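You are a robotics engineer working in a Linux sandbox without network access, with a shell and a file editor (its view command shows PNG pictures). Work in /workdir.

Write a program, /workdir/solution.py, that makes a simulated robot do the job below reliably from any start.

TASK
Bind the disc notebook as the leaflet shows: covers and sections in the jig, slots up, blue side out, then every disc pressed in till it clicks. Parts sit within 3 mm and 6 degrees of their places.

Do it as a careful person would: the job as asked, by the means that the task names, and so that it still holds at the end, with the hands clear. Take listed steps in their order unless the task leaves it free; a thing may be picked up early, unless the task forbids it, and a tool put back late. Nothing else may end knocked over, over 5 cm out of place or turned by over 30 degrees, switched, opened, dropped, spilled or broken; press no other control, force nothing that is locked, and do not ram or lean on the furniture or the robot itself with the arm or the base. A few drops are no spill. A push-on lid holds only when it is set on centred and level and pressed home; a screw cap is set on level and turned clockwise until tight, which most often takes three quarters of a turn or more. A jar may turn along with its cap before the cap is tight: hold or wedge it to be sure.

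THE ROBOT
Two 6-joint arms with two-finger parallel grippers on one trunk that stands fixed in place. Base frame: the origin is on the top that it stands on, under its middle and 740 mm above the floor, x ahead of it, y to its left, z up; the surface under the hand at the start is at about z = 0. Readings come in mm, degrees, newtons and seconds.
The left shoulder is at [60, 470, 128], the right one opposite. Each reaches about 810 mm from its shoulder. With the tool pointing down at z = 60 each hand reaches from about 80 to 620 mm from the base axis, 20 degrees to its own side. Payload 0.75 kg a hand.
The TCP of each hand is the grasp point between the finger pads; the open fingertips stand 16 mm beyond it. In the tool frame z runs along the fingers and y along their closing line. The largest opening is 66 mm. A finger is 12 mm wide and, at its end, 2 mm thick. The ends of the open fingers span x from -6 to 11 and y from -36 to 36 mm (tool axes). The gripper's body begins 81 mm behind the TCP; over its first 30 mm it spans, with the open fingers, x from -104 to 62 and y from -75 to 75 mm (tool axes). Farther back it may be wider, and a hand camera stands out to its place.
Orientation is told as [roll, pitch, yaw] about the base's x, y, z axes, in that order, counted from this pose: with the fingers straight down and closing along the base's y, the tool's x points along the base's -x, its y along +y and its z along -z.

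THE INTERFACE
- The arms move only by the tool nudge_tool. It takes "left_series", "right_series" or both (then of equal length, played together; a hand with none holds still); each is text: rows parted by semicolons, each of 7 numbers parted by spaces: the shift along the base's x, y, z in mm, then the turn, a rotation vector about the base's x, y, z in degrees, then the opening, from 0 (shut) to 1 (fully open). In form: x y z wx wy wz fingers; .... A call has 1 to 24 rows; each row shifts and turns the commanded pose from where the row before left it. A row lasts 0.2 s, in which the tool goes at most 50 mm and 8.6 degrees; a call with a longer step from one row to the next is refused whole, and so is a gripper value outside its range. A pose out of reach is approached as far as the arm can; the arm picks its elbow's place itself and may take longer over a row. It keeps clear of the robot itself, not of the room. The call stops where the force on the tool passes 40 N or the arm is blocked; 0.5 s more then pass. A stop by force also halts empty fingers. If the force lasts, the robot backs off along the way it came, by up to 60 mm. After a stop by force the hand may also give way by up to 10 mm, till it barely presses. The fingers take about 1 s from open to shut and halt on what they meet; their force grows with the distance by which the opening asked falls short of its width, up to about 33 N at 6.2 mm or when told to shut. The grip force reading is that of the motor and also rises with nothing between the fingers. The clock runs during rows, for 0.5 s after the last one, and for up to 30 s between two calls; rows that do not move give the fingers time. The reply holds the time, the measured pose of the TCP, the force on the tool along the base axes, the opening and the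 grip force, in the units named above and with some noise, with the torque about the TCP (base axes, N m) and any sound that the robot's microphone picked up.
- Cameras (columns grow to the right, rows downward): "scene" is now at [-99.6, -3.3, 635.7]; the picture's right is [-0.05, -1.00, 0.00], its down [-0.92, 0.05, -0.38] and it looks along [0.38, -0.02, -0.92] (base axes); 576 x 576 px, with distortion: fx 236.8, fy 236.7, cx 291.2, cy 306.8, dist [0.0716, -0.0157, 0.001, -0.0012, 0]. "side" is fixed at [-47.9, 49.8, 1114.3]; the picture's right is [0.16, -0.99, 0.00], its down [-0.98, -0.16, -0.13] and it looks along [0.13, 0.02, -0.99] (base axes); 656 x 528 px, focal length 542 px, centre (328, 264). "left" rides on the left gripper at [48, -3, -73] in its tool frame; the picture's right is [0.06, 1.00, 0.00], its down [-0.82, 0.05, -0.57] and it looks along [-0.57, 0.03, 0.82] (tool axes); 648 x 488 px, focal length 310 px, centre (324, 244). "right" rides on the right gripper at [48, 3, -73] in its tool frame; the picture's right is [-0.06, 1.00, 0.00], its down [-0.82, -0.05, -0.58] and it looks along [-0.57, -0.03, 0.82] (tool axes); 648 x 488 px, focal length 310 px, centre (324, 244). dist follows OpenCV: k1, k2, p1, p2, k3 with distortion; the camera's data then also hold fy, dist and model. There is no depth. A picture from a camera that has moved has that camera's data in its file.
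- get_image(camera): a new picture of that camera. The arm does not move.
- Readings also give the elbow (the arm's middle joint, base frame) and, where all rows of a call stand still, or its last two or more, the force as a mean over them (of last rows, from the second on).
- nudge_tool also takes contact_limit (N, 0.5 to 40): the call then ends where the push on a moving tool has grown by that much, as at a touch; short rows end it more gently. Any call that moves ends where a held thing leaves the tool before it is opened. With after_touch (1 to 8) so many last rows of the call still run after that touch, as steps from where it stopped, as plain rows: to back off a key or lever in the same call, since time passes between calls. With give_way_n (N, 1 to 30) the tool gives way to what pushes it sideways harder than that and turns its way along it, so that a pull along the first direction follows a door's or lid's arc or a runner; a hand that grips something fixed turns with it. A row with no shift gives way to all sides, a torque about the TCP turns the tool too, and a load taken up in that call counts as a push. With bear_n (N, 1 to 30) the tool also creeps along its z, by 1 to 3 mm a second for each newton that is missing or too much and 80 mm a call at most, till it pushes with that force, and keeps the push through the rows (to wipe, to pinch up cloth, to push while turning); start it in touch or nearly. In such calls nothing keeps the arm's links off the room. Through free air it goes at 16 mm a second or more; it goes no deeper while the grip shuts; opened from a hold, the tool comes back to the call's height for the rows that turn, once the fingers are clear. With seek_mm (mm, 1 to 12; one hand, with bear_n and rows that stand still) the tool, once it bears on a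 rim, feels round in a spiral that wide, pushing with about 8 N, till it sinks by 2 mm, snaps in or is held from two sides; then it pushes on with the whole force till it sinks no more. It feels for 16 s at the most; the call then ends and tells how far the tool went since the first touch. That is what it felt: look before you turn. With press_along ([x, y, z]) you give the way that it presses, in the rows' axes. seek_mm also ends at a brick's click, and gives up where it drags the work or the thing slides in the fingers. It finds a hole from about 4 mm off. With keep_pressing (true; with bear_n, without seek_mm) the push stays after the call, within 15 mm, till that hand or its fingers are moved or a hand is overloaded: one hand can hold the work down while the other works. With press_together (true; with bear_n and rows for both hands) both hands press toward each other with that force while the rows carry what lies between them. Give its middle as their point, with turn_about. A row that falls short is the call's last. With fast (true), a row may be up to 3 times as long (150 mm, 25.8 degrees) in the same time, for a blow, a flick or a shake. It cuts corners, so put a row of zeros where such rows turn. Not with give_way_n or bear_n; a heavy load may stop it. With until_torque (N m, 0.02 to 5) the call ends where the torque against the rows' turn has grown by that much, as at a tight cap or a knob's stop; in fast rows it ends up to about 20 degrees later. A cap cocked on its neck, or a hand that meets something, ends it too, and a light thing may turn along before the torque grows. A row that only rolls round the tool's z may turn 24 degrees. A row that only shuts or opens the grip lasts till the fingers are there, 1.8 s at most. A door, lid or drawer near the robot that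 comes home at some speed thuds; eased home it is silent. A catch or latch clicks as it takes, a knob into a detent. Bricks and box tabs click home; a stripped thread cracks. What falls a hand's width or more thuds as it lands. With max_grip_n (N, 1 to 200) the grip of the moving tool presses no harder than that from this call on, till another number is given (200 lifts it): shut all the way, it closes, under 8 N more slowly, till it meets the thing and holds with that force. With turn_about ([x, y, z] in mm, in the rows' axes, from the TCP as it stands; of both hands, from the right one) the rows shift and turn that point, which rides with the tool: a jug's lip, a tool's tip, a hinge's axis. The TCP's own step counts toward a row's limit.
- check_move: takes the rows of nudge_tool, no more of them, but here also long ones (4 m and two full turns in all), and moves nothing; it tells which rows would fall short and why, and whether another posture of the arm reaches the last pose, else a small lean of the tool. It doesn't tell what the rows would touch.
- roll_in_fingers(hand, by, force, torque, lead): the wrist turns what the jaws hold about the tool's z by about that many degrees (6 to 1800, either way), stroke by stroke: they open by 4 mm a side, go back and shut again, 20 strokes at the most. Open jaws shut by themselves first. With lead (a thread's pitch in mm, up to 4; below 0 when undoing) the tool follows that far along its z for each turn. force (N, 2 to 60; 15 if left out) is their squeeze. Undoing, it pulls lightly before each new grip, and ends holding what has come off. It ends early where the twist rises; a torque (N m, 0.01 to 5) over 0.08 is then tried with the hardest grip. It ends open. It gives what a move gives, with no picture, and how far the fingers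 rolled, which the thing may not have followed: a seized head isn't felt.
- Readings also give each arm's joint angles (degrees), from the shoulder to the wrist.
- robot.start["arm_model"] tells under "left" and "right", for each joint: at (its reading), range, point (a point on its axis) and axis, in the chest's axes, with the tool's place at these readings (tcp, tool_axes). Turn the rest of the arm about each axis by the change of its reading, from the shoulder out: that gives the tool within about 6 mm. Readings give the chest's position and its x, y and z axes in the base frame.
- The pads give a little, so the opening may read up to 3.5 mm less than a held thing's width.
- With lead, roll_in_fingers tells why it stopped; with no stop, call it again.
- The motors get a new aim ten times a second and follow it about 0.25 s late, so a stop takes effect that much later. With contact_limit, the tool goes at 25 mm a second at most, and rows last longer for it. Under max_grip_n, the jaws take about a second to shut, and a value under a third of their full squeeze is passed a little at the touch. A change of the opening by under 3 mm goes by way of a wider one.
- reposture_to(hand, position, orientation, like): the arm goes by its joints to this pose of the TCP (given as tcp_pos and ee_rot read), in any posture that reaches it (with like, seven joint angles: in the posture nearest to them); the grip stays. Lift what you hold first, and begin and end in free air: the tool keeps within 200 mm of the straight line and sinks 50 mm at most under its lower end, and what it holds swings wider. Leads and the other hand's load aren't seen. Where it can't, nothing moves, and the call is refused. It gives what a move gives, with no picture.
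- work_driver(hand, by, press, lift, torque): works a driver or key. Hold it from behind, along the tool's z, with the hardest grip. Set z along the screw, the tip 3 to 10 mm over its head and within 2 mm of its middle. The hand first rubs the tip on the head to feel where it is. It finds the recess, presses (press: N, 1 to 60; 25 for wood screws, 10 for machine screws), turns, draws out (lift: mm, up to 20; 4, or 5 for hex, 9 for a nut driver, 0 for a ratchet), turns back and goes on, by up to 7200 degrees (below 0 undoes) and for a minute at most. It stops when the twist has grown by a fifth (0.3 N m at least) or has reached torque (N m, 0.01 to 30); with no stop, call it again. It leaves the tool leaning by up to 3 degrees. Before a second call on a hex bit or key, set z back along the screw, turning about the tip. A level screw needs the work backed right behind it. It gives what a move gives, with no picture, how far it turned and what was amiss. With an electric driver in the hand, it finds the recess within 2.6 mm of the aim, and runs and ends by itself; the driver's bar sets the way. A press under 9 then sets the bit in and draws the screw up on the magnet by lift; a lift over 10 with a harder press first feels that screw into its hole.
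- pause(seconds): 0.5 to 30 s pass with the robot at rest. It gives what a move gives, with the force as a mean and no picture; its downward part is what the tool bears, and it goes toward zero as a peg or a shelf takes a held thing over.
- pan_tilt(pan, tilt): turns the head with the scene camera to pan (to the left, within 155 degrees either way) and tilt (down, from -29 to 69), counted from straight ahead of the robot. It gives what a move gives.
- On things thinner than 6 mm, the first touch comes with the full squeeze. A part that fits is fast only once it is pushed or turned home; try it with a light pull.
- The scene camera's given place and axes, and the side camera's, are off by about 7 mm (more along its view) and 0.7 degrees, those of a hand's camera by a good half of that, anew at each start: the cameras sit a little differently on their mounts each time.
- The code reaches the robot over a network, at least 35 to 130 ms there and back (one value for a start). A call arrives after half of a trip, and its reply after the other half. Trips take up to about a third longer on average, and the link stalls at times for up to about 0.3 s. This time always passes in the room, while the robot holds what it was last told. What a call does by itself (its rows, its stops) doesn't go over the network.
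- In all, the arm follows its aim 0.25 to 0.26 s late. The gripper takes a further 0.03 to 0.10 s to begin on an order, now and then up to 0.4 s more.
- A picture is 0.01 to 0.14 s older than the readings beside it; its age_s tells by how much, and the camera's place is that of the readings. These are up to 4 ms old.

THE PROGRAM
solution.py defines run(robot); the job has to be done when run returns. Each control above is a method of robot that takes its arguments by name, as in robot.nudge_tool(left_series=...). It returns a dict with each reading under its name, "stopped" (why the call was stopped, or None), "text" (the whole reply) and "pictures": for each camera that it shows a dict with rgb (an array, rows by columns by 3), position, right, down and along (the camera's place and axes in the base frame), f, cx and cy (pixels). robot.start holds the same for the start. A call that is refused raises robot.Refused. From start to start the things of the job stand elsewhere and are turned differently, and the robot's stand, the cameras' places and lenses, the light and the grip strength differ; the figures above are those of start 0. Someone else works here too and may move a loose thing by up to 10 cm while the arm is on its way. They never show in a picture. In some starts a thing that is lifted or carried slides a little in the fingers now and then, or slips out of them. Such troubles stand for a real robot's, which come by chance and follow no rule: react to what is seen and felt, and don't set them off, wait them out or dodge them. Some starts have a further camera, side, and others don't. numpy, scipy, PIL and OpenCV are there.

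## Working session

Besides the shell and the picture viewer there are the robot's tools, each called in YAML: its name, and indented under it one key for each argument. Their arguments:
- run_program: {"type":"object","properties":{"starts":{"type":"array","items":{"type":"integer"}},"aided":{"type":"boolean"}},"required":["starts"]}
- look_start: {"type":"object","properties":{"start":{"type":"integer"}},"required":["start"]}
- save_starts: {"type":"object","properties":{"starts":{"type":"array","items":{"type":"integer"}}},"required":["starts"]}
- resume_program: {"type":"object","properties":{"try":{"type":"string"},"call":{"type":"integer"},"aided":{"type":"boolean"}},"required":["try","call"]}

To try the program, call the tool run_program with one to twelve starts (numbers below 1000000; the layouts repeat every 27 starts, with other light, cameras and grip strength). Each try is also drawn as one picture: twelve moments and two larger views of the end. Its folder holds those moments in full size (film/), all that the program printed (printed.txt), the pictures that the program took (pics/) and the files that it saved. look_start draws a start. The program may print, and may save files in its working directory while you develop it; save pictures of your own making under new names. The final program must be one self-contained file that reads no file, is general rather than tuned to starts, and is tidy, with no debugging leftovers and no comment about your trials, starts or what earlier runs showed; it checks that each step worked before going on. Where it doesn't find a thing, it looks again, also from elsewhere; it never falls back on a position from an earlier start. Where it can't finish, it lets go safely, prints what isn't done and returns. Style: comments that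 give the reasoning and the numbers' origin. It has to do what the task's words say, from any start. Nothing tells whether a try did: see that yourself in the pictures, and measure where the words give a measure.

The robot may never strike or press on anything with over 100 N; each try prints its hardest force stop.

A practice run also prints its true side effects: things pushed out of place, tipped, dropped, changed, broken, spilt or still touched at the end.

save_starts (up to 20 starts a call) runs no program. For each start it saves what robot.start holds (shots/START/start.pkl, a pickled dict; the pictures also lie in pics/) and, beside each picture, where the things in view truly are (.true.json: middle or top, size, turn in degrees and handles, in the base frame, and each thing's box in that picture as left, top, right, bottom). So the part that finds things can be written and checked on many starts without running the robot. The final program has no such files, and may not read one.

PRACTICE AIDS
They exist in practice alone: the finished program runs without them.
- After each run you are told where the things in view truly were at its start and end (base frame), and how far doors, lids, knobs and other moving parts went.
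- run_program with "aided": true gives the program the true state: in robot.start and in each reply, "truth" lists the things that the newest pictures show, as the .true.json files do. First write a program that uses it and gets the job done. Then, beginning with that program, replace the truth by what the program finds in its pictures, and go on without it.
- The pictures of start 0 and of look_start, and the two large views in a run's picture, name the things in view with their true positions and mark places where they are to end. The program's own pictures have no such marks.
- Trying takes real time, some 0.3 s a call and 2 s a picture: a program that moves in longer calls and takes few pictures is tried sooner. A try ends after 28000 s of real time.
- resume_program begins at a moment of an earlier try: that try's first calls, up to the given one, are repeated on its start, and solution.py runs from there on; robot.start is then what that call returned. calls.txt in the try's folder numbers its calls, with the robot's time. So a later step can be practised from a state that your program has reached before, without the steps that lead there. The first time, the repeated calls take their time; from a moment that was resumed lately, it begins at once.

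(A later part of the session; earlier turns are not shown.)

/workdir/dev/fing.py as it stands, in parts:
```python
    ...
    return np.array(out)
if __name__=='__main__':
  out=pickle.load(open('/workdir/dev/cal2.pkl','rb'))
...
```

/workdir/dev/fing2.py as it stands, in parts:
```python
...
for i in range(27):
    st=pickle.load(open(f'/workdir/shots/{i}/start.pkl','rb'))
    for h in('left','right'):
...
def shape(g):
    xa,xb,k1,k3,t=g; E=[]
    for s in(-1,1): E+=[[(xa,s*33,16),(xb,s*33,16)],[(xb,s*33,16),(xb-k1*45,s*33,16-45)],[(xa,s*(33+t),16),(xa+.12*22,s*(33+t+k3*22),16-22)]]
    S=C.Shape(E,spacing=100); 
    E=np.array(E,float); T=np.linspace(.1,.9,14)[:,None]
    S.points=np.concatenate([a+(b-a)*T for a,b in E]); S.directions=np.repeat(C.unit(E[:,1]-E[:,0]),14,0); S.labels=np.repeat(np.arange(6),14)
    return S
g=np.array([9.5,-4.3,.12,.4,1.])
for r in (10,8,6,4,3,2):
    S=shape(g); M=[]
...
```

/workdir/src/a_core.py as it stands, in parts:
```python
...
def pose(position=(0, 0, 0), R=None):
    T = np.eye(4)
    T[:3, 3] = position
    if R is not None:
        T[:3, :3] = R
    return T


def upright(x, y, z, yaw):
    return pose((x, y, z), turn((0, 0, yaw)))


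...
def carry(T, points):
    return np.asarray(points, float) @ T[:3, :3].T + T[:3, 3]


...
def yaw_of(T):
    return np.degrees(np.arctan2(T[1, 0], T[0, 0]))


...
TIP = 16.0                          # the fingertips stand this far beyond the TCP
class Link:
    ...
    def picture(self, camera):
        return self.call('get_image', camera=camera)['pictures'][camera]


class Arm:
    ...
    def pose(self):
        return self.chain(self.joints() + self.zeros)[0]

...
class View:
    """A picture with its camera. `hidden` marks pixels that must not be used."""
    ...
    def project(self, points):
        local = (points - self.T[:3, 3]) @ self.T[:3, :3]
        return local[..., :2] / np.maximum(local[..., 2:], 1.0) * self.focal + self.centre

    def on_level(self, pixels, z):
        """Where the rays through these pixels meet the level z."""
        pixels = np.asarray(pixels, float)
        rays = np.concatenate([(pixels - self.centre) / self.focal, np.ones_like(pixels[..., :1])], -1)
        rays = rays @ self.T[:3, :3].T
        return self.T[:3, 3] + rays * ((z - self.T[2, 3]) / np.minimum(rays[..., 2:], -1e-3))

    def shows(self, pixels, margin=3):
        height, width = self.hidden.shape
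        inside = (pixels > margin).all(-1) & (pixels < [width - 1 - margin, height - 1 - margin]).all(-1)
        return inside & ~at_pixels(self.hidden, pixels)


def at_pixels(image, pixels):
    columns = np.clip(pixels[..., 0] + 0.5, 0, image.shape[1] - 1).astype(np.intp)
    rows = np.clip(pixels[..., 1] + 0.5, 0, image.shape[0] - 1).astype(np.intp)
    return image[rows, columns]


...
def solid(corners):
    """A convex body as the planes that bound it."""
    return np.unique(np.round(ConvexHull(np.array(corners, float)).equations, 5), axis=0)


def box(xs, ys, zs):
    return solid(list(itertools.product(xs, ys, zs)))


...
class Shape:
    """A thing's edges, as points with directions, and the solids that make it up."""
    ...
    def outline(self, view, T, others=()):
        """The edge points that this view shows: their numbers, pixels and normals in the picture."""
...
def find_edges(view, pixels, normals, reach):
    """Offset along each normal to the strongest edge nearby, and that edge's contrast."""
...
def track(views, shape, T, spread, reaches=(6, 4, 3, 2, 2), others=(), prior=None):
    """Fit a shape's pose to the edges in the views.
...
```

View /workdir/pics/z.png

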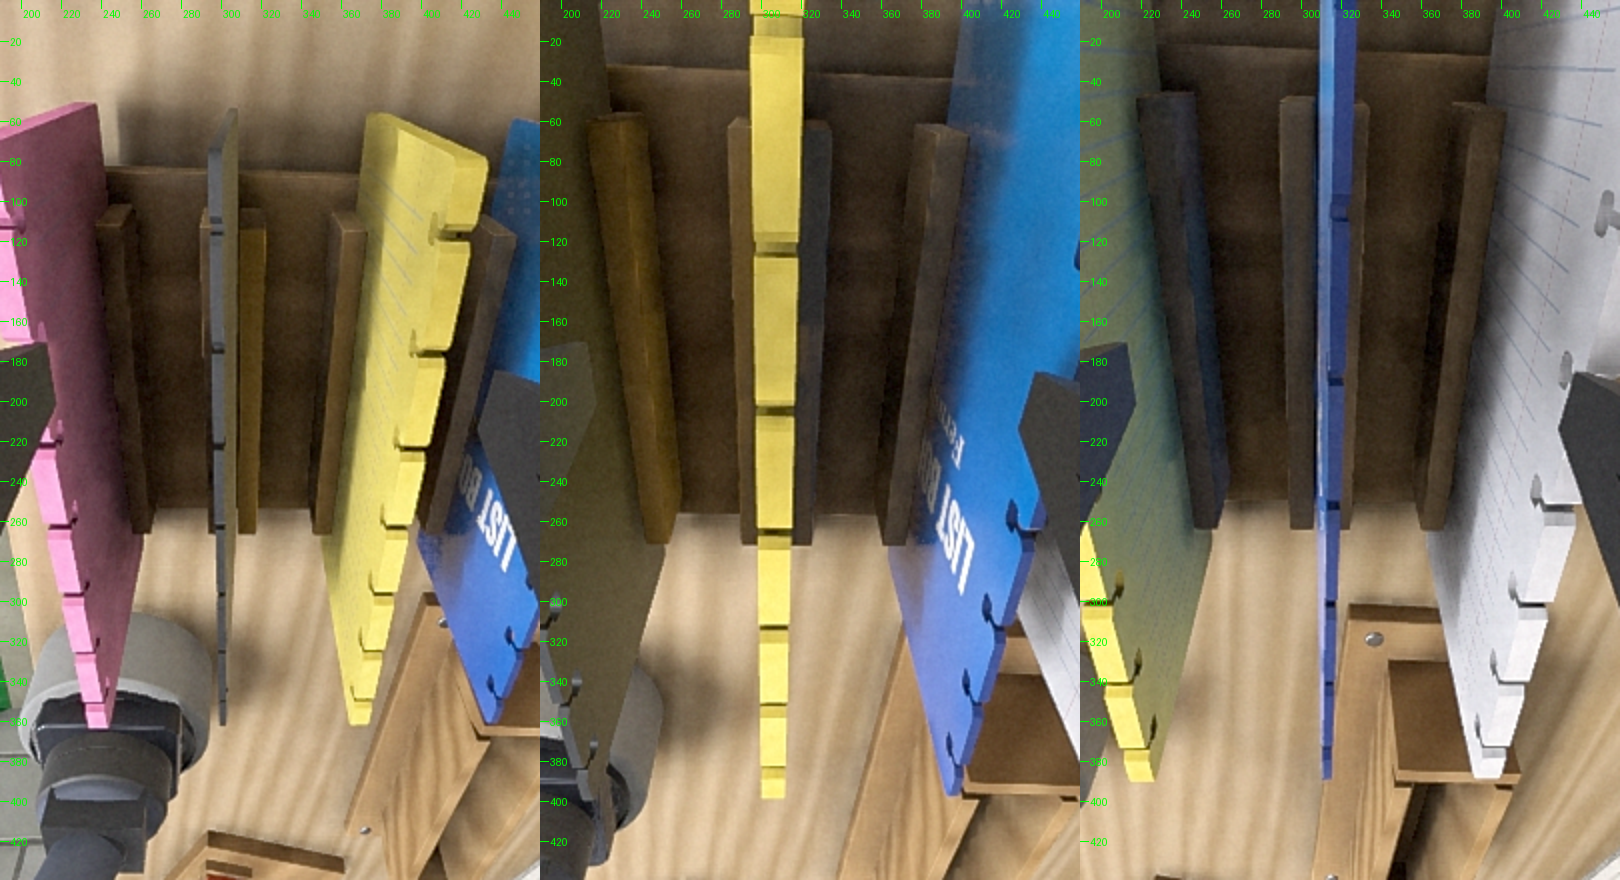

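```bash
cd /workdir; sed -i 's/(9.5,/(8.2,/g; s/(-4.3,/(-2.2,/g; s/\[9.5,-4.3/[8.2,-2.2/' dev/fing2.py; python3 dev/fing2.py
```

```text
17
[ 8.21 -2.20  0.16  0.50  1.00] [-0.42  0.36 -1.08 -0.00 -0.00 -0.00] [3.76 2.37 4.02 0.00 0.00 0.00] 0.6752217343549977
[ 7.92 -2.22  0.17  0.67  0.86] [-0.40  0.36 -1.07  0.00  0.04 -0.01] [3.77 2.35 4.02 0.02 0.07 0.08] 0.43608493566988227
[ 9.45 -2.23  0.17  0.71 -4.30] [-0.49  0.26 -1.13 -0.02  0.10 -0.08] [3.55 1.72 4.11 0.46 0.24 0.36] 0.2706661458528617
[10.44 -1.97  0.17  0.74 -7.45] [-0.25  0.29 -1.12 -0.01  0.09 -0.07] [3.52 1.68 4.19 0.45 0.29 0.30] 0.24808441785955954
[10.07 -2.07  0.17  0.76 -6.79] [-0.26  0.32 -1.09 -0.00  0.04 -0.06] [3.40 1.66 4.21 0.47 0.32 0.30] 0.2202143734659056
[10.18 -2.06  0.17  0.75 -7.04] [-0.25  0.30 -1.09 -0.01  0.04 -0.06] [3.42 1.64 4.21 0.47 0.32 0.31] 0.22094515270949905
```

```bash
cd /workdir; sed -i 's/xa,xb,k1,k3,t=g; E=\[\]/xa,xb,k1,k3,k2=g; t=1; E=[]/; s/xa+.12\*22/xa+k2*22/; s/\[8.2,-2.2,.12,.4,1.\]/[8.0,-2.1,.17,.7,.12]/; s/(10,8,6,4,3,2)/(6,4,3,2,2)/' dev/fing2.py; python3 dev/fing2.py
```

```text
17
[ 7.65 -2.21  0.17  0.22  0.28] [-0.39  0.36 -1.07  0.02  0.05 -0.06] [3.74 2.34 4.01 0.08 0.10 0.19] 0.4373209155153714
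[ 7.84 -2.20  0.17  0.23  0.26] [-0.41  0.35 -1.05  0.01  0.04 -0.05] [3.63 2.23 4.02 0.16 0.08 0.23] 0.24792109698873274
[ 7.76 -2.28  0.16  0.23  0.27] [-0.24  0.32 -1.01  0.00 -0.10 -0.05] [3.19 1.62 4.25 0.49 0.44 0.32] 0.1493393034338797
[ 7.75 -2.29  0.16  0.24  0.26] [-0.24  0.32 -1.00 -0.00 -0.11 -0.06] [3.19 1.62 4.25 0.48 0.44 0.32] 0.13832541464351478
[ 7.75 -2.29  0.16  0.24  0.26] [-0.24  0.31 -1.00 -0.00 -0.11 -0.06] [3.19 1.62 4.25 0.49 0.44 0.32] 0.14035732765977393
```

View /workdir/pics/z.png

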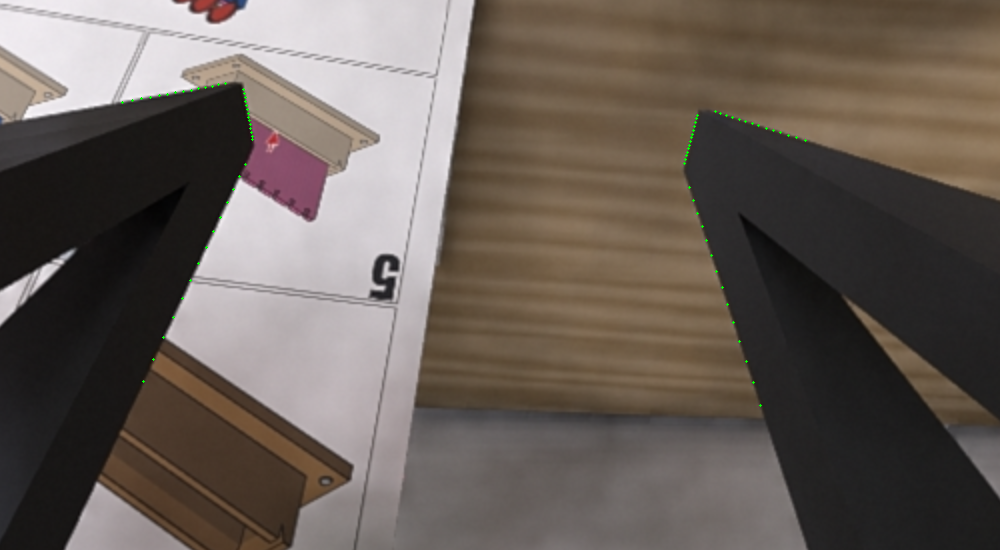

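```bash
cd /workdir; cat > src/b_things.py <<'E'

# -------------------------------------------------------------------- things
# Sizes are measured on the parts themselves. The jig's frame lies on the table under its middle:
# x along the slot, y across it, z up.

PLATE = (125.8, 43.8, 8.0)          # half length, half width and top of the jig's base plate
SLOT = (90.0, 12.4, 52.0)           # half length, half width and top of the slot's straight part
MOUTH = (95.1, 17.7, 64.0)          # the same where the lead-ins end, at the jig's top
WALL = (102.1, 24.8)                # half length and half width over the walls
SCREWS = np.array([(a * 115.0, b * 32.5, 8.9) for a in (1, -1) for b in (1, -1)])

SHEET_HALF, SHEET_HEIGHT = 89.0, 100.0
NOTCHES = 25.0 * np.arange(-3, 4)   # the seven slots along a sheet's top edge
# The leaflet's steps 2 to 6, from the back of the notebook to its front, with their thickness.
SHEETS = {'black': 2.0, 'yellow': 6.0, 'white': 6.0, 'pink': 6.0, 'blue': 2.0}
RACK_TOP, RACK_PITCH = 112.0, 45.0  # the sheets' top edges in the rack, and the bays' spacing

DISC_RADIUS, DISC_THICKNESS, DISC_HEIGHT = 18.0, 5.0, 32.0
# The stand's pockets: a row of four and a row of three, with the discs' axes along the rows.
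POCKETS = np.array([(x, -30.0, DISC_HEIGHT) for x in (-60, -20, 20, 60)]
                   + [(x, 40.0, DISC_HEIGHT) for x in (-40, 0, 40)])


def jig_shape():
    (px, py, pz), (sx, sy, sz), (mx, my, top), (wx, wy) = PLATE, SLOT, MOUTH, WALL
    edges, solids = [], [box((-px, px), (-py, py), (0, pz))]
    for a in (1, -1):
        solids.append(solid([(a * x, y, z) for y in (wy, -wy)
                             for x, z in ((sx, pz), (wx, pz), (wx, top), (mx, top), (sx, sz))]))
        solids.append(solid([(x, a * y, z) for x in (sx, -sx)
                             for y, z in ((sy, pz), (wy, pz), (wy, top), (my, top), (sy, sz))]))
        edges += [[(a * x, -y, z), (a * x, y, z)]
                  for x, y, z in (PLATE, (wx, wy, top), (mx, wy, top), (wx, wy, pz), (sx, wy, sz))]
        edges += [[(-x, a * y, z), (x, a * y, z)] for x, y, z in (PLATE, (sx, wy, top), (sx, my, top), (wx, wy, pz))]
        for b in (1, -1):
            corners = [(wx, wy, pz), (wx, wy, top), (mx, wy, top), (sx, wy, sz), (sx, wy, top), (sx, my, top),
                       SLOT, (sx, sy, sz - 20)]
            corners = np.array(corners) * (a, b, 1)
            edges += list(zip(corners, corners[1:]))
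    return Shape(edges, solids)


def finger_shape():
    """The outline of the open fingers, in the tool frame: tip, far edge and near edge."""
    edges = []
    for s in (-1, 1):
        edges += [[(7.75, s * 33, TIP), (-2.3, s * 33, TIP)], [(-2.3, s * 33, TIP), (-9.5, s * 33, TIP - 45)],
                  [(7.75, s * 34, TIP), (13.5, s * 39.3, TIP - 22)]]
    return Shape(edges, spacing=1.0)


JIG = jig_shape()
FINGERS = finger_shape()
PAD_X = 2.7                         # the middle of the fingertip, along the tool's x

E
cat > src/c_scene.py <<'E'

# ------------------------------------------------------------ finding things

def colour_maps(view):
    """For each colour of the job, how well each pixel has it, from 0 to 1.

    Hue and saturation are taken after scaling the channels so that the table's wood, the commonest
    warm colour in any view, has its usual tint; that removes the camera's colour cast.
    """
    rgb = cv2.GaussianBlur(view.rgb.astype(np.float32), (0, 0), 0.6) + 1
    some = rgb[::4, ::4].reshape(-1, 3)
    green, blue = some[:, 1] / some[:, 0], some[:, 2] / some[:, 0]
    woody = (green > 0.62) & (green < 0.95) & (blue > 0.35) & (blue < green - 0.12) & (some[:, 0] > 60)
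    wood = np.median(some[woody], 0) if woody.sum() > 200 else np.array([160.0, 128, 88])
    rgb *= (np.array([1.0, 0.80, 0.55]) / wood).astype(np.float32)
    hue, saturation, value = cv2.split(cv2.cvtColor(rgb, cv2.COLOR_RGB2HSV))

    def rising(x, low, high):
        return np.clip((x - low) / (high - low), 0, 1)

    def near(middle, width):
        return rising(np.abs((hue - middle + 180) % 360 - 180), width + 6, width)

    lit = rising(value, 0.15, 0.3)
    return {
        'red': near(5, 11) * rising(saturation, 0.5, 0.65) * lit,
        'pink': near(330, 18) * rising(saturation, 0.15, 0.3) * lit,
        'yellow': near(58, 10) * rising(saturation, 0.3, 0.42) * lit,
        'blue': near(215, 22) * rising(saturation, 0.35, 0.5) * lit,
        'white': rising(saturation, 0.22, 0.14) * rising(value, 0.75, 1.0),
        'black': rising(saturation, 0.4, 0.25) * rising(value, 0.75, 0.55),
        'wood': near(33, 9) * rising(saturation, 0.25, 0.35) * rising(saturation, 0.8, 0.7) * rising(value, 0.2, 0.4),
        'dark': rising(value, 0.6, 0.15),
    }


def spread_out(grid, points):
    """Model points at each (x, y, yaw) of the grid: an array of grid by points by 3."""
    c, s = np.cos(np.radians(grid[:, 2:])), np.sin(np.radians(grid[:, 2:]))
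    x, y, z = np.asarray(points, float).T
    return np.stack([grid[:, :1] + c * x - s * y, grid[:, 1:2] + s * x + c * y, np.tile(z, (len(grid), 1))], -1)


def search(score, xs, ys, yaws, keep=1):
    """The best distinct (x, y, yaw) on a grid, each refined, as (score, place) from the best down."""
    grid = np.stack(np.meshgrid(xs, ys, yaws, indexing='ij'), -1).reshape(-1, 3).astype(float)
    scores = np.concatenate([score(grid[k:k + 4000]) for k in range(0, len(grid), 4000)])
    steps = np.array([axis[1] - axis[0] if len(axis) > 1 else 0 for axis in (xs, ys, yaws)], float)
    around = np.array(list(itertools.product((0, -1, 1, -2, 2), repeat=3))) * steps
    found = []
    for _ in range(keep):
        place = grid[np.argmax(scores)]
        scores[np.linalg.norm(grid[:, :2] - place[:2], axis=1) < 15] = -np.inf
        for size in (0.5, 0.25, 0.1):
            trial = place + around * size
            results = score(trial)
            place = trial[np.argmax(results)]
        found.append((float(results.max()), place))
    return sorted(found, key=lambda item: -item[0])


def colour_score(view, groups):
    """Score function from (map, model points, weight) groups: the weighted means of the maps there."""
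    def score(grid):
        total = 0
        for image, points, weight in groups:
            pixels = view.project(spread_out(grid, points))
            shown = view.shows(pixels, 0)
            # Points out of sight count as nothing only once most of them are.
            total = total + weight * (at_pixels(image, pixels) * shown).sum(1) / np.maximum(shown.sum(1), 0.6 * len(points))
        return total
    return score


def lattice(xs, ys, zs):
    return np.array(list(itertools.product(xs, ys, zs)), float)


def edge_evidence(view, shape, T):
    """Mean contrast across the shape's edges, each point capped so that no single edge decides."""
    seen, pixels, normals = shape.outline(view, T)
    if len(seen) < 0.25 * len(shape.points):
        return 0.0
    return float(np.mean(np.minimum(find_edges(view, pixels, normals, 1)[1], 0.8)))


def jig_candidates(view):
    """Poses of the jig in a wide view, likeliest first: a dark slot within a wooden rim."""
    maps = colour_maps(view)
    along = np.linspace(-80, 80, 9)
    dark = cv2.GaussianBlur(maps['dark'], (0, 0), 1.0)
    rim = np.r_[lattice(along, (-21, 21), [MOUTH[2]]), lattice((-99, 99), (-15, 0, 15), [MOUTH[2]])]
    plate = lattice((-115, 115), (-20, 0, 20), [PLATE[2]])
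    score = colour_score(view, [(dark, lattice(along, [0], [45]), 1.5), (dark, rim, -1.5),
                                (maps['wood'], rim, 0.7), (maps['wood'], plate, 0.3)])
    found = []
    for fit, (x, y, yaw) in search(score, np.arange(50, 420, 7), np.arange(-250, 251, 10), np.arange(0, 180, 6), 6):
        # The slot's dark part shifts with the light, so the edges get several starts across it.
        for across in (-8, 0, 8):
            T = upright(x, y, 0, yaw) @ pose((0, across, 0))
            T, _ = track([view], JIG, T, (30, 30, 4, 0.5, 0.5, 10), (4, 3, 2, 1.5))
            found.append((edge_evidence(view, JIG, T) + 0.2 * fit, T))
    distinct = []
    for _, T in sorted(found, key=lambda item: -item[0]):
        if all(np.linalg.norm(T[:2, 3] - other[:2, 3]) > 40 for other in distinct):
            distinct.append(T)
    return distinct


def find_stand(view, pockets, near=None, red=None):
    """The disc stand, by the red discs in the given pockets. Returns its pose and the score (0 to 1)."""
    red = colour_maps(view)['red'] if red is None else red
    size = view.focal[0] / view.T[2, 3]     # pixels per mm, roughly
    red = cv2.GaussianBlur(cv2.dilate(red, np.ones((2, 2))), (0, 0), 2.5 * size)
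    centres = POCKETS[list(pockets)]
    on = (centres[:, None] + [(0, -10, 10), (0, 0, 14), (0, 10, 10), (0, 0, 4)]).reshape(-1, 3)
    off = (POCKETS[:, None] + [(-20, 0, 8), (20, 0, 8)]).reshape(-1, 3)
    score = colour_score(view, [(red, on, 1.0), (red, off, -0.7)])
    if near is None:
        axes = np.arange(-40, 420, 8), np.arange(-440, 441, 8), np.arange(0, 360, 6)
        # Only places near something red are worth the full search.
        pixels = np.argwhere(red > 0.3)[:, ::-1]
        spots = view.on_level(pixels, DISC_HEIGHT + 8)[:, :2]
        coarse = score

        def score(grid):
            result = np.full(len(grid), -1.0)
            first = view.project(spread_out(grid, on[1:2]))[:, 0]
            worth = at_pixels(red, first) > 0.15
            result[worth] = coarse(grid[worth])
            return result
    else:
        T, shift, angle = near
        axes = (T[0, 3] + np.arange(-shift, shift + 1, 4), T[1, 3] + np.arange(-shift, shift + 1, 4),
                yaw_of(T) + np.arange(-angle, angle + 1, 3))
    fit, (x, y, yaw) = search(score, *axes, keep=3)[0]
    return upright(x, y, 0, yaw), fit

E
cat > dev/build.sh <<'E'
#!/bin/bash
# usage: build.sh out files...
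out=$1; shift; cat "$@" > $out
E
chmod +x dev/build.sh; cat > dev/t_scene.py <<'E'
import sys,pickle,json,time,os
exec(''.join(open('/workdir/src/'+f).read() for f in('a_core.py','b_things.py','c_scene.py')))
np.set_printoptions(precision=1,suppress=True,linewidth=190)
def truth(i):
    t={}
    for c in ['scene','side','left','right']:
        f=f'/workdir/shots/{i}/pics/000_{c}.true.json'
        if os.path.exists(f):
            for th in json.load(open(f))['things']: t[(th['name'],tuple(th['centre']))]=th
    return list(t.values())
if __name__=='__main__':
  ims=[]
  for i in range(27):
    st=pickle.load(open(f'/workdir/shots/{i}/start.pkl','rb')); v=View(st['pictures']['scene']); t0=time.time()
    c=jig_candidates(v); t1=time.time(); S,fit=find_stand(v,range(7)); t2=time.time()
    D=np.array([t['centre'] for t in truth(i) if t['name']=='binding disc']); P=carry(S,POCKETS)
    e=np.linalg.norm(P[:,None]-D[None],axis=2).min(1)
    print(i,c[0][:3,3],'%.1f'%yaw_of(c[0]),'%.2f %.2f'%(edge_evidence(v,JIG,c[0]),edge_evidence(v,JIG,c[1])),'stand %.2f err %.1f'%(fit,e.max()),'%.1fs %.1fs'%(t1-t0,t2-t1))
    im=cv2.resize(v.rgb,None,fx=2,fy=2,interpolation=cv2.INTER_CUBIC); _,px,_=JIG.outline(v,c[0])
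    for p in px[::2]: im[int(p[1]*2+1),int(p[0]*2+1)]=(0,255,0)
    m=(px.mean(0)*2).astype(int); ims.append(im[m[1]-70:m[1]+70,m[0]-140:m[0]+140])
  ims+=[ims[0]*0]*3
  cv2.imwrite('/workdir/pics/z.png',np.vstack([np.hstack(ims[k:k+5]) for k in range(0,30,5)])[...,::-1])
E
python3 dev/t_scene.py
```

```text
Traceback (most recent call last):
  File "/workdir/dev/t_scene.py", line 18, in <module>
    print(i,c[0][:3,3],'%.1f'%yaw_of(c[0]),'%.2f %.2f'%(edge_evidence(v,JIG,c[0]),edge_evidence(v,JIG,c[1])),'stand %.2f err %.1f'%(fit,e.max()),'%.1fs %.1fs'%(t1-t0,t2-t1))
                                                                                                      ~^^^
IndexError: list index out of range
```

View /workdir/pics/z.png

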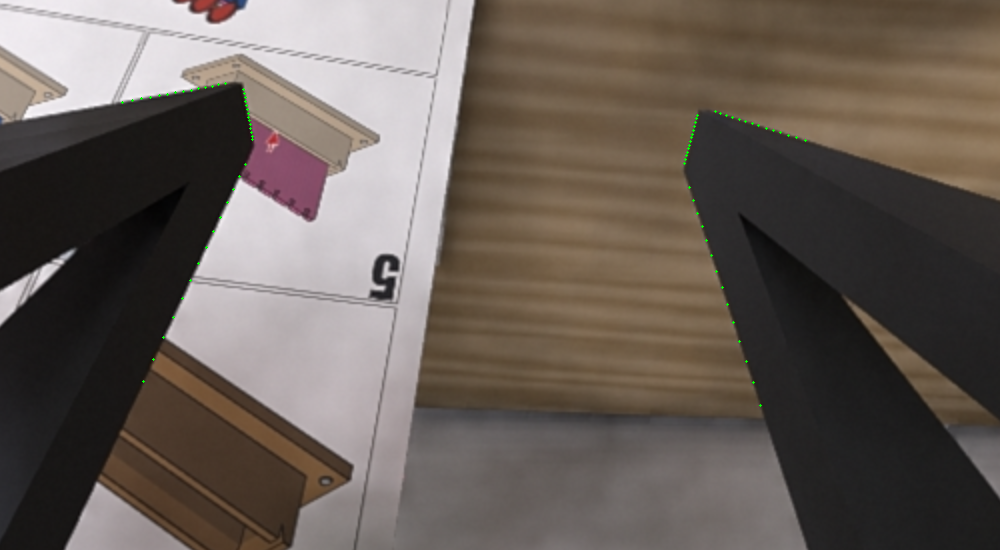

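```bash
cd /workdir; sed -i 's/edge_evidence(v,JIG,c\[1\]))/edge_evidence(v,JIG,c[1]) if len(c)>1 else 0)/' dev/t_scene.py; python3 dev/t_scene.py
```

```text
0 [213.6 -45.5   1.4] 90.4 0.62 0.00 stand 1.00 err 6.2 0.7s 0.1s
1 [146.  -52.9  -6.6] 90.1 0.66 0.42 stand 0.99 err 22.4 0.7s 0.1s
2 [164.2  -0.2  -5.8] 89.6 0.67 0.43 stand 0.99 err 6.4 0.7s 0.1s
3 [208.4 -50.7  -3.2] 90.1 0.69 0.42 stand 0.99 err 4.1 0.7s 0.1s
4 [201.5 -60.1  -1.2] 89.5 0.59 0.37 stand 1.00 err 17.3 0.7s 0.2s
5 [160.1   9.   -9. ] 90.3 0.56 0.39 stand 0.99 err 14.6 0.7s 0.1s
6 [209.7 -54.3   6.3] 91.0 0.64 0.40 stand 1.00 err 9.5 0.7s 0.2s
7 [214.4 -45.8  -7.5] 90.4 0.67 0.42 stand 0.98 err 9.9 0.8s 0.1s
8 [163.4   3.4   9.5] 90.4 0.62 0.30 stand 1.00 err 7.2 0.7s 0.1s
9 [217.    2.9  -6.6] 89.8 0.60 0.34 stand 0.98 err 12.1 0.7s 0.1s
10 [207.4  -2.9  -2.5] 89.9 0.61 0.38 stand 0.99 err 8.1 0.7s 0.1s
11 [151.7   6.2   7.1] 90.4 0.67 0.00 stand 0.98 err 4.4 0.7s 0.1s
12 [95.3 66.6  2.9] 90.4 0.64 0.46 stand 1.00 err 18.5 0.7s 0.1s
13 [208.6 -61.4   2.5] 89.7 0.59 0.34 stand 1.00 err 11.1 0.7s 0.1s
14 [207.5 -58.9  -8.2] 89.9 0.64 0.38 stand 0.99 err 9.0 0.7s 0.1s
15 [201.  -59.8  -3.4] 89.9 0.64 0.39 stand 0.99 err 15.4 0.7s 0.1s
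16 [205.7 -55.    8.4] 90.0 0.54 0.36 stand 0.99 err 8.4 0.7s 0.1s
17 [ 97.9 -48.8 -12.4] 90.1 0.67 0.42 stand 0.99 err 16.8 0.7s 0.1s
18 [212.7 -65.7   7.6] 89.8 0.68 0.42 stand 0.99 err 16.6 0.6s 0.1s
19 [210.2 -55.3  -5. ] 89.6 0.68 0.38 stand 1.00 err 5.4 0.6s 0.1s
20 [211.4 -49.2  -0.5] 89.7 0.58 0.38 stand 0.99 err 4.5 0.7s 0.2s
21 [145.7   0.3   1.6] 90.1 0.64 0.39 stand 0.99 err 16.8 0.7s 0.1s
22 [160.8 -50.1   2.6] 90.0 0.63 0.43 stand 1.00 err 12.3 0.6s 0.1s
23 [215.2 -58.1  -0.3] 89.8 0.66 0.42 stand 0.99 err 8.4 0.7s 0.1s
24 [207.6 -52.    0.3] 90.8 0.68 0.39 stand 0.99 err 2.1 0.7s 0.2s
25 [163.3   8.2  -0.8] 90.3 0.63 0.39 stand 0.99 err 13.4 0.7s 0.1s
26 [208.1 -49.4  12.1] 89.6 0.64 0.00 stand 1.00 err 5.3 0.7s 0.1s
```

```bash
cd /workdir; python3 - <<'E'
s=open('src/c_scene.py').read()
s=s.replace("""        pixels = np.argwhere(red > 0.3)[:, ::-1]
        spots = view.on_level(pixels, DISC_HEIGHT + 8)[:, :2]
""","")
s+='''
def find_rack(view, colours, bays=None, near=None):
    """The rack, by the coloured top edges of the sheets in it.

    Its frame has x along the sheets and y across the bays. Without `bays` (colour: bay number, -2
    to 2) every order of the colours is tried. Returns its pose, the bays and the score (0 to 1).
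    """
    maps = colour_maps(view)
    # Black and white are common in the room as well, so they say less.
    weights = np.array([0.4 if colour in ('black', 'white') else 1.0 for colour in colours])
    stack = np.dstack([cv2.GaussianBlur(maps[colour], (0, 0), 0.8) for colour in colours]) * weights / weights.sum()
    along = np.linspace(-80, 80, 6)
    on = lattice(along, [0], (RACK_TOP - 2, RACK_TOP - 12))
    off = np.r_[lattice(along, [0], [RACK_TOP + 12]), lattice((-98, 98), [0], (RACK_TOP - 2, RACK_TOP - 12))]
    points = np.concatenate([np.r_[on, off] + (0, RACK_PITCH * bay, 0) for bay in range(-2, 3)])
    signs = np.r_[np.full(len(on), 1 / len(on)), np.full(len(off), -0.8 / len(off))]
    orders = np.array([[bays[colour] + 2 for colour in colours]] if bays
                      else list(itertools.permutations(range(5), len(colours))))

    def by_order(grid):
        pixels = view.project(spread_out(grid, points))
        values = at_pixels(stack, pixels) * view.shows(pixels, 0)[..., None]
        fits = np.einsum('gbpc,p->gbc', values.reshape(len(grid), 5, len(signs), -1), signs)
        return fits[:, orders, np.arange(len(colours))].sum(-1)

    if near is None:
        axes = np.arange(0, 400, 8), np.arange(-400, 401, 12), np.arange(0, 360 if bays else 180, 5)
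        coloured = stack[..., weights == 1].sum(-1)
        coloured = cv2.dilate(coloured, np.ones((7, 7))) > 0.5 / weights.sum()
        middles = lattice([0], RACK_PITCH * np.arange(-2, 3), [RACK_TOP - 5])

        def score(grid):
            # Only places with a strong colour in some bay are worth the full test.
            worth = at_pixels(coloured, view.project(spread_out(grid, middles))).sum(1) >= min(2, len(colours))
            result = np.full(len(grid), -1.0)
            result[worth] = by_order(grid[worth]).max(1) if worth.any() else 0
            return result
    else:
        T, shift, angle = near
        axes = (T[0, 3] + np.arange(-shift, shift + 1, 4), T[1, 3] + np.arange(-shift, shift + 1, 4),
                yaw_of(T) + np.arange(-angle, angle + 1, 2))

        def score(grid):
            return by_order(grid).max(1)
    fit, place = search(score, *axes, keep=4)[0]
    order = orders[np.argmax(by_order(place[None])[0])] - 2
    return upright(place[0], place[1], 0, place[2]), dict(zip(colours, order.tolist())), fit

'''
open('src/c_scene.py','w').write(s)
E
cat > dev/t_rack.py <<'E'
exec(open('/workdir/dev/t_scene.py').read().split("if __name__")[0])
for i in range(27):
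    st=pickle.load(open(f'/workdir/shots/{i}/start.pkl','rb')); v=View(st['pictures']['scene']); t0=time.time()
    R,b,fit=find_rack(v,list(SHEETS)); th=[t for t in truth(i) if 'yellow' in t['name']][0]
    print(i,list(b.values()),'%.2f'%fit,R[:2,3]-th['centre'][:2],'%.1f'%((yaw_of(R)-th['yaw']+90)%180-90),'%.1fs'%(time.time()-t0))
E
python3 dev/t_rack.py
```

```text
0 [1, 0, -2, 2, -1] 0.79 [8.8 5.6] 1.5 0.3s
1 [1, 0, -2, 2, -1] 0.80 [-12.  -1.] -0.2 0.3s
2 [1, 0, -2, 2, -1] 0.80 [ 7.2 -2. ] -0.8 0.3s
3 [1, 0, -2, 2, -1] 0.80 [-0.6 -2. ] -1.5 0.3s
4 [0, 2, -1, 1, -2] 0.40 [-43.6 -32.8] -0.8 0.2s
5 [1, 0, -2, 2, -1] 0.76 [-2.8  4. ] -0.2 0.3s
6 [1, 0, -2, 2, -1] 0.77 [8.  3.2] 1.0 0.3s
7 [1, 0, -2, 2, -1] 0.85 [4.6 2.2] 0.2 0.3s
8 [1, 0, -2, 2, -1] 0.56 [ 9.8 11. ] 0.0 0.2s
9 [1, 0, -2, 2, -1] 0.65 [10. -2.] 0.5 0.3s
10 [1, 0, -2, 2, -1] 0.80 [ 2.  -2.2] -0.2 0.3s
11 [1, 0, -2, 2, -1] 0.81 [-4.8 14.2] 1.5 0.3s
12 [1, 0, 2, -2, -1] 0.50 [ 3.  11.8] 0.5 0.2s
13 [1, 0, -2, 2, -1] 0.55 [  1.8 -13.4] 0.2 0.2s
14 [1, 0, -2, 2, -1] 0.65 [ -1. -14.] 0.2 0.2s
15 [1, 0, -2, 2, -1] 0.75 [ -5.  -11.2] -1.5 0.3s
16 [1, 0, -2, 2, -1] 0.78 [ 6.8 -1.2] 1.5 0.3s
17 [1, 0, -2, 2, -1] 0.56 [-10. -11.] 0.5 0.2s
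18 [1, 0, -2, 2, -1] 0.84 [11.6 -9.4] -0.2 0.3s
19 [1, 0, -2, 2, -1] 0.84 [ 3.4 -8.8] 0.0 0.3s
20 [1, -2, 0, 2, -1] 0.38 [ 6.  -7.2] -0.2 0.2s
21 [1, 0, -2, 2, -1] 0.77 [-8.2  6.4] -0.5 0.3s
22 [1, 0, -2, 2, -1] 0.47 [ 7. 11.] -1.5 0.3s
23 [1, 0, -2, 2, -1] 0.81 [ 8.8 -5.8] -0.5 0.3s
24 [1, 0, -2, 2, -1] 0.83 [-1.  -3.2] 1.0 0.3s
25 [1, 0, -2, 2, -1] 0.55 [5.  1.8] 2.0 0.2s
26 [1, 0, -2, 2, -1] 0.73 [12. 10.] 1.2 0.3s
```

```bash
cd /workdir; cat > dev/t_col.py <<'E'
exec(open('/workdir/dev/t_scene.py').read().split("if __name__")[0])
np.set_printoptions(precision=2)
ims=[]
for i in range(27):
    st=pickle.load(open(f'/workdir/shots/{i}/start.pkl','rb')); v=View(st['pictures']['scene'])
    th=[t for t in truth(i) if 'yellow' in t['name']][0]
    R,b,fit=find_rack(v,list(SHEETS),dict(black=-1,yellow=0,white=2,pink=-2,blue=1),(upright(*th['centre'][:2],0,th['yaw']),16,2))
    rgb = v.rgb.astype(np.float32)+1
    some = rgb[::4, ::4].reshape(-1, 3)
    green, blue = some[:, 1] / some[:, 0], some[:, 2] / some[:, 0]
    woody = (green > 0.62) & (green < 0.95) & (blue > 0.35) & (blue < green - 0.12) & (some[:, 0] > 60)
    wood = np.median(some[woody], 0)
    J=jig_candidates(v)[0]; w2=np.median(at_pixels(rgb,v.project(carry(J,lattice(np.linspace(-120,120,30),(-70,-60,60,70),[0])))),0)
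    s='%2d wood %3d %.2f %.2f | %.2f %.2f'%(i,wood[0],wood[1]/wood[0],wood[2]/wood[0],w2[1]/w2[0],w2[2]/w2[0])
    for c in SHEETS:
        px=v.project(carry(R,lattice(np.linspace(-80,80,20),[45*b[c]],(110,104)))); m=np.median(at_pixels(rgb,px),0)*np.array([1,.8,.55])/w2
        h=cv2.cvtColor(m[None,None].astype(np.float32),cv2.COLOR_RGB2HSV)[0,0]; s+=' | %s %3d %.2f %.2f'%(c[:3],*h)
    print(s)
E
python3 dev/t_col.py
```

```text
 0 wood 153 0.82 0.59 | 0.81 0.56 | bla  32 0.44 0.21 | yel  49 0.58 1.48 | whi  34 0.01 1.35 | pin 337 0.41 1.27 | blu 212 0.78 1.10
 1 wood 121 0.87 0.65 | 0.85 0.61 | bla  34 0.20 0.37 | yel  47 0.64 1.84 | whi 336 0.03 1.71 | pin 333 0.46 2.05 | blu 213 0.85 1.42
 2 wood 150 0.84 0.59 | 0.82 0.55 | bla  21 0.20 0.34 | yel  48 0.61 1.67 | whi 318 0.03 1.60 | pin 333 0.43 1.85 | blu 211 0.78 1.40
 3 wood 150 0.83 0.61 | 0.82 0.60 | bla  31 0.29 0.31 | yel  48 0.61 1.53 | whi  18 0.06 1.47 | pin 336 0.40 1.80 | blu 211 0.80 1.28
 4 wood 150 0.86 0.65 | 0.74 0.49 | bla  28 0.23 0.32 | yel  51 0.60 1.44 | whi 248 0.01 1.35 | pin 325 0.34 1.54 | blu 213 0.72 1.27
 5 wood 139 0.86 0.65 | 0.84 0.63 | bla  29 0.20 0.34 | yel  48 0.63 1.68 | whi  29 0.07 1.65 | pin 338 0.42 2.00 | blu 211 0.75 1.31
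 6 wood 140 0.79 0.61 | 0.78 0.58 | bla  29 0.64 0.24 | yel  48 0.60 1.50 | whi  33 0.09 1.30 | pin 343 0.45 1.14 | blu 212 0.70 1.01
 7 wood 132 0.80 0.62 | 0.79 0.61 | bla  32 0.39 0.36 | yel  50 0.60 1.30 | whi  74 0.04 1.27 | pin 337 0.44 1.57 | blu 211 0.78 1.09
 8 wood 134 0.85 0.65 | 0.77 0.53 | bla  24 0.18 0.32 | yel  49 0.62 1.64 | whi 249 0.02 1.41 | pin 335 0.42 1.66 | blu 211 0.90 1.30
 9 wood 149 0.86 0.65 | 0.83 0.62 | bla  27 0.22 0.31 | yel  50 0.63 1.49 | whi  28 0.02 1.34 | pin 337 0.43 1.75 | blu 211 0.79 1.15
10 wood 143 0.85 0.62 | 0.83 0.60 | bla  32 0.18 0.27 | yel  48 0.63 1.56 | whi  43 0.06 1.45 | pin 339 0.44 1.74 | blu 210 0.80 1.11
11 wood 149 0.83 0.61 | 0.81 0.60 | bla  24 0.17 0.36 | yel  48 0.64 1.82 | whi  17 0.03 1.56 | pin 340 0.42 2.00 | blu 210 0.85 1.45
12 wood 121 0.83 0.63 | 0.83 0.67 | bla  42 0.58 0.28 | yel  48 0.59 1.32 | whi  44 0.18 1.36 | pin 353 0.47 1.10 | blu 301 0.03 0.23
13 wood 141 0.85 0.66 | 0.75 0.52 | bla  21 0.15 0.32 | yel  52 0.62 1.41 | whi 213 0.03 1.39 | pin 333 0.40 1.79 | blu 211 0.82 1.36
14 wood 147 0.83 0.59 | 0.80 0.52 | bla  26 0.24 0.31 | yel  48 0.61 1.39 | whi   1 0.05 1.31 | pin 334 0.44 1.52 | blu 215 0.74 0.94
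15 wood 150 0.85 0.62 | 0.83 0.59 | bla  25 0.32 0.29 | yel  49 0.61 1.37 | whi  25 0.05 1.34 | pin 336 0.42 1.51 | blu 210 0.77 1.06
16 wood 136 0.82 0.57 | 0.81 0.55 | bla  25 0.50 0.20 | yel  47 0.62 1.52 | whi  19 0.05 1.32 | pin 337 0.43 1.48 | blu 211 0.81 1.08
17 wood 115 0.82 0.62 | 0.79 0.56 | bla  29 0.29 0.42 | yel  48 0.61 2.14 | whi  33 0.07 1.97 | pin 337 0.45 2.30 | blu 213 0.76 1.41
18 wood 131 0.85 0.61 | 0.84 0.59 | bla  30 0.31 0.35 | yel  48 0.61 1.40 | whi 330 0.03 1.30 | pin 335 0.42 1.46 | blu 213 0.78 1.17
19 wood 133 0.85 0.66 | 0.85 0.65 | bla  30 0.30 0.29 | yel  47 0.65 1.29 | whi  24 0.05 1.26 | pin 338 0.45 1.58 | blu 213 0.74 1.13
20 wood 118 0.87 0.67 | 0.77 0.53 | bla  22 0.17 0.29 | yel  49 0.65 1.44 | whi  41 0.05 1.34 | pin 337 0.45 1.69 | blu 211 0.78 1.11
21 wood 128 0.83 0.60 | 0.81 0.59 | bla  33 0.33 0.26 | yel  48 0.62 1.74 | whi  36 0.06 1.58 | pin 338 0.43 1.80 | blu 210 0.85 1.24
22 wood 143 0.84 0.64 | 0.82 0.59 | bla  45 0.57 0.26 | yel  50 0.59 1.90 | whi   0 0.01 1.53 | pin 332 0.48 0.43 | blu 212 0.82 1.41
23 wood 127 0.84 0.62 | 0.82 0.59 | bla  32 0.27 0.28 | yel  49 0.60 1.34 | whi  34 0.04 1.27 | pin 336 0.42 1.47 | blu 212 0.73 1.12
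24 wood 147 0.82 0.57 | 0.79 0.54 | bla  28 0.41 0.29 | yel  49 0.61 1.50 | whi  30 0.02 1.36 | pin 335 0.42 1.57 | blu 213 0.78 1.19
25 wood 128 0.81 0.59 | 0.80 0.58 | bla  36 0.51 0.29 | yel  48 0.60 1.73 | whi  35 0.04 1.59 | pin 338 0.43 1.72 | blu 216 0.69 1.09
26 wood 135 0.81 0.59 | 0.80 0.57 | bla  29 0.62 0.16 | yel  48 0.61 1.46 | whi  29 0.04 1.33 | pin 337 0.49 0.86 | blu 209 0.84 1.13
```

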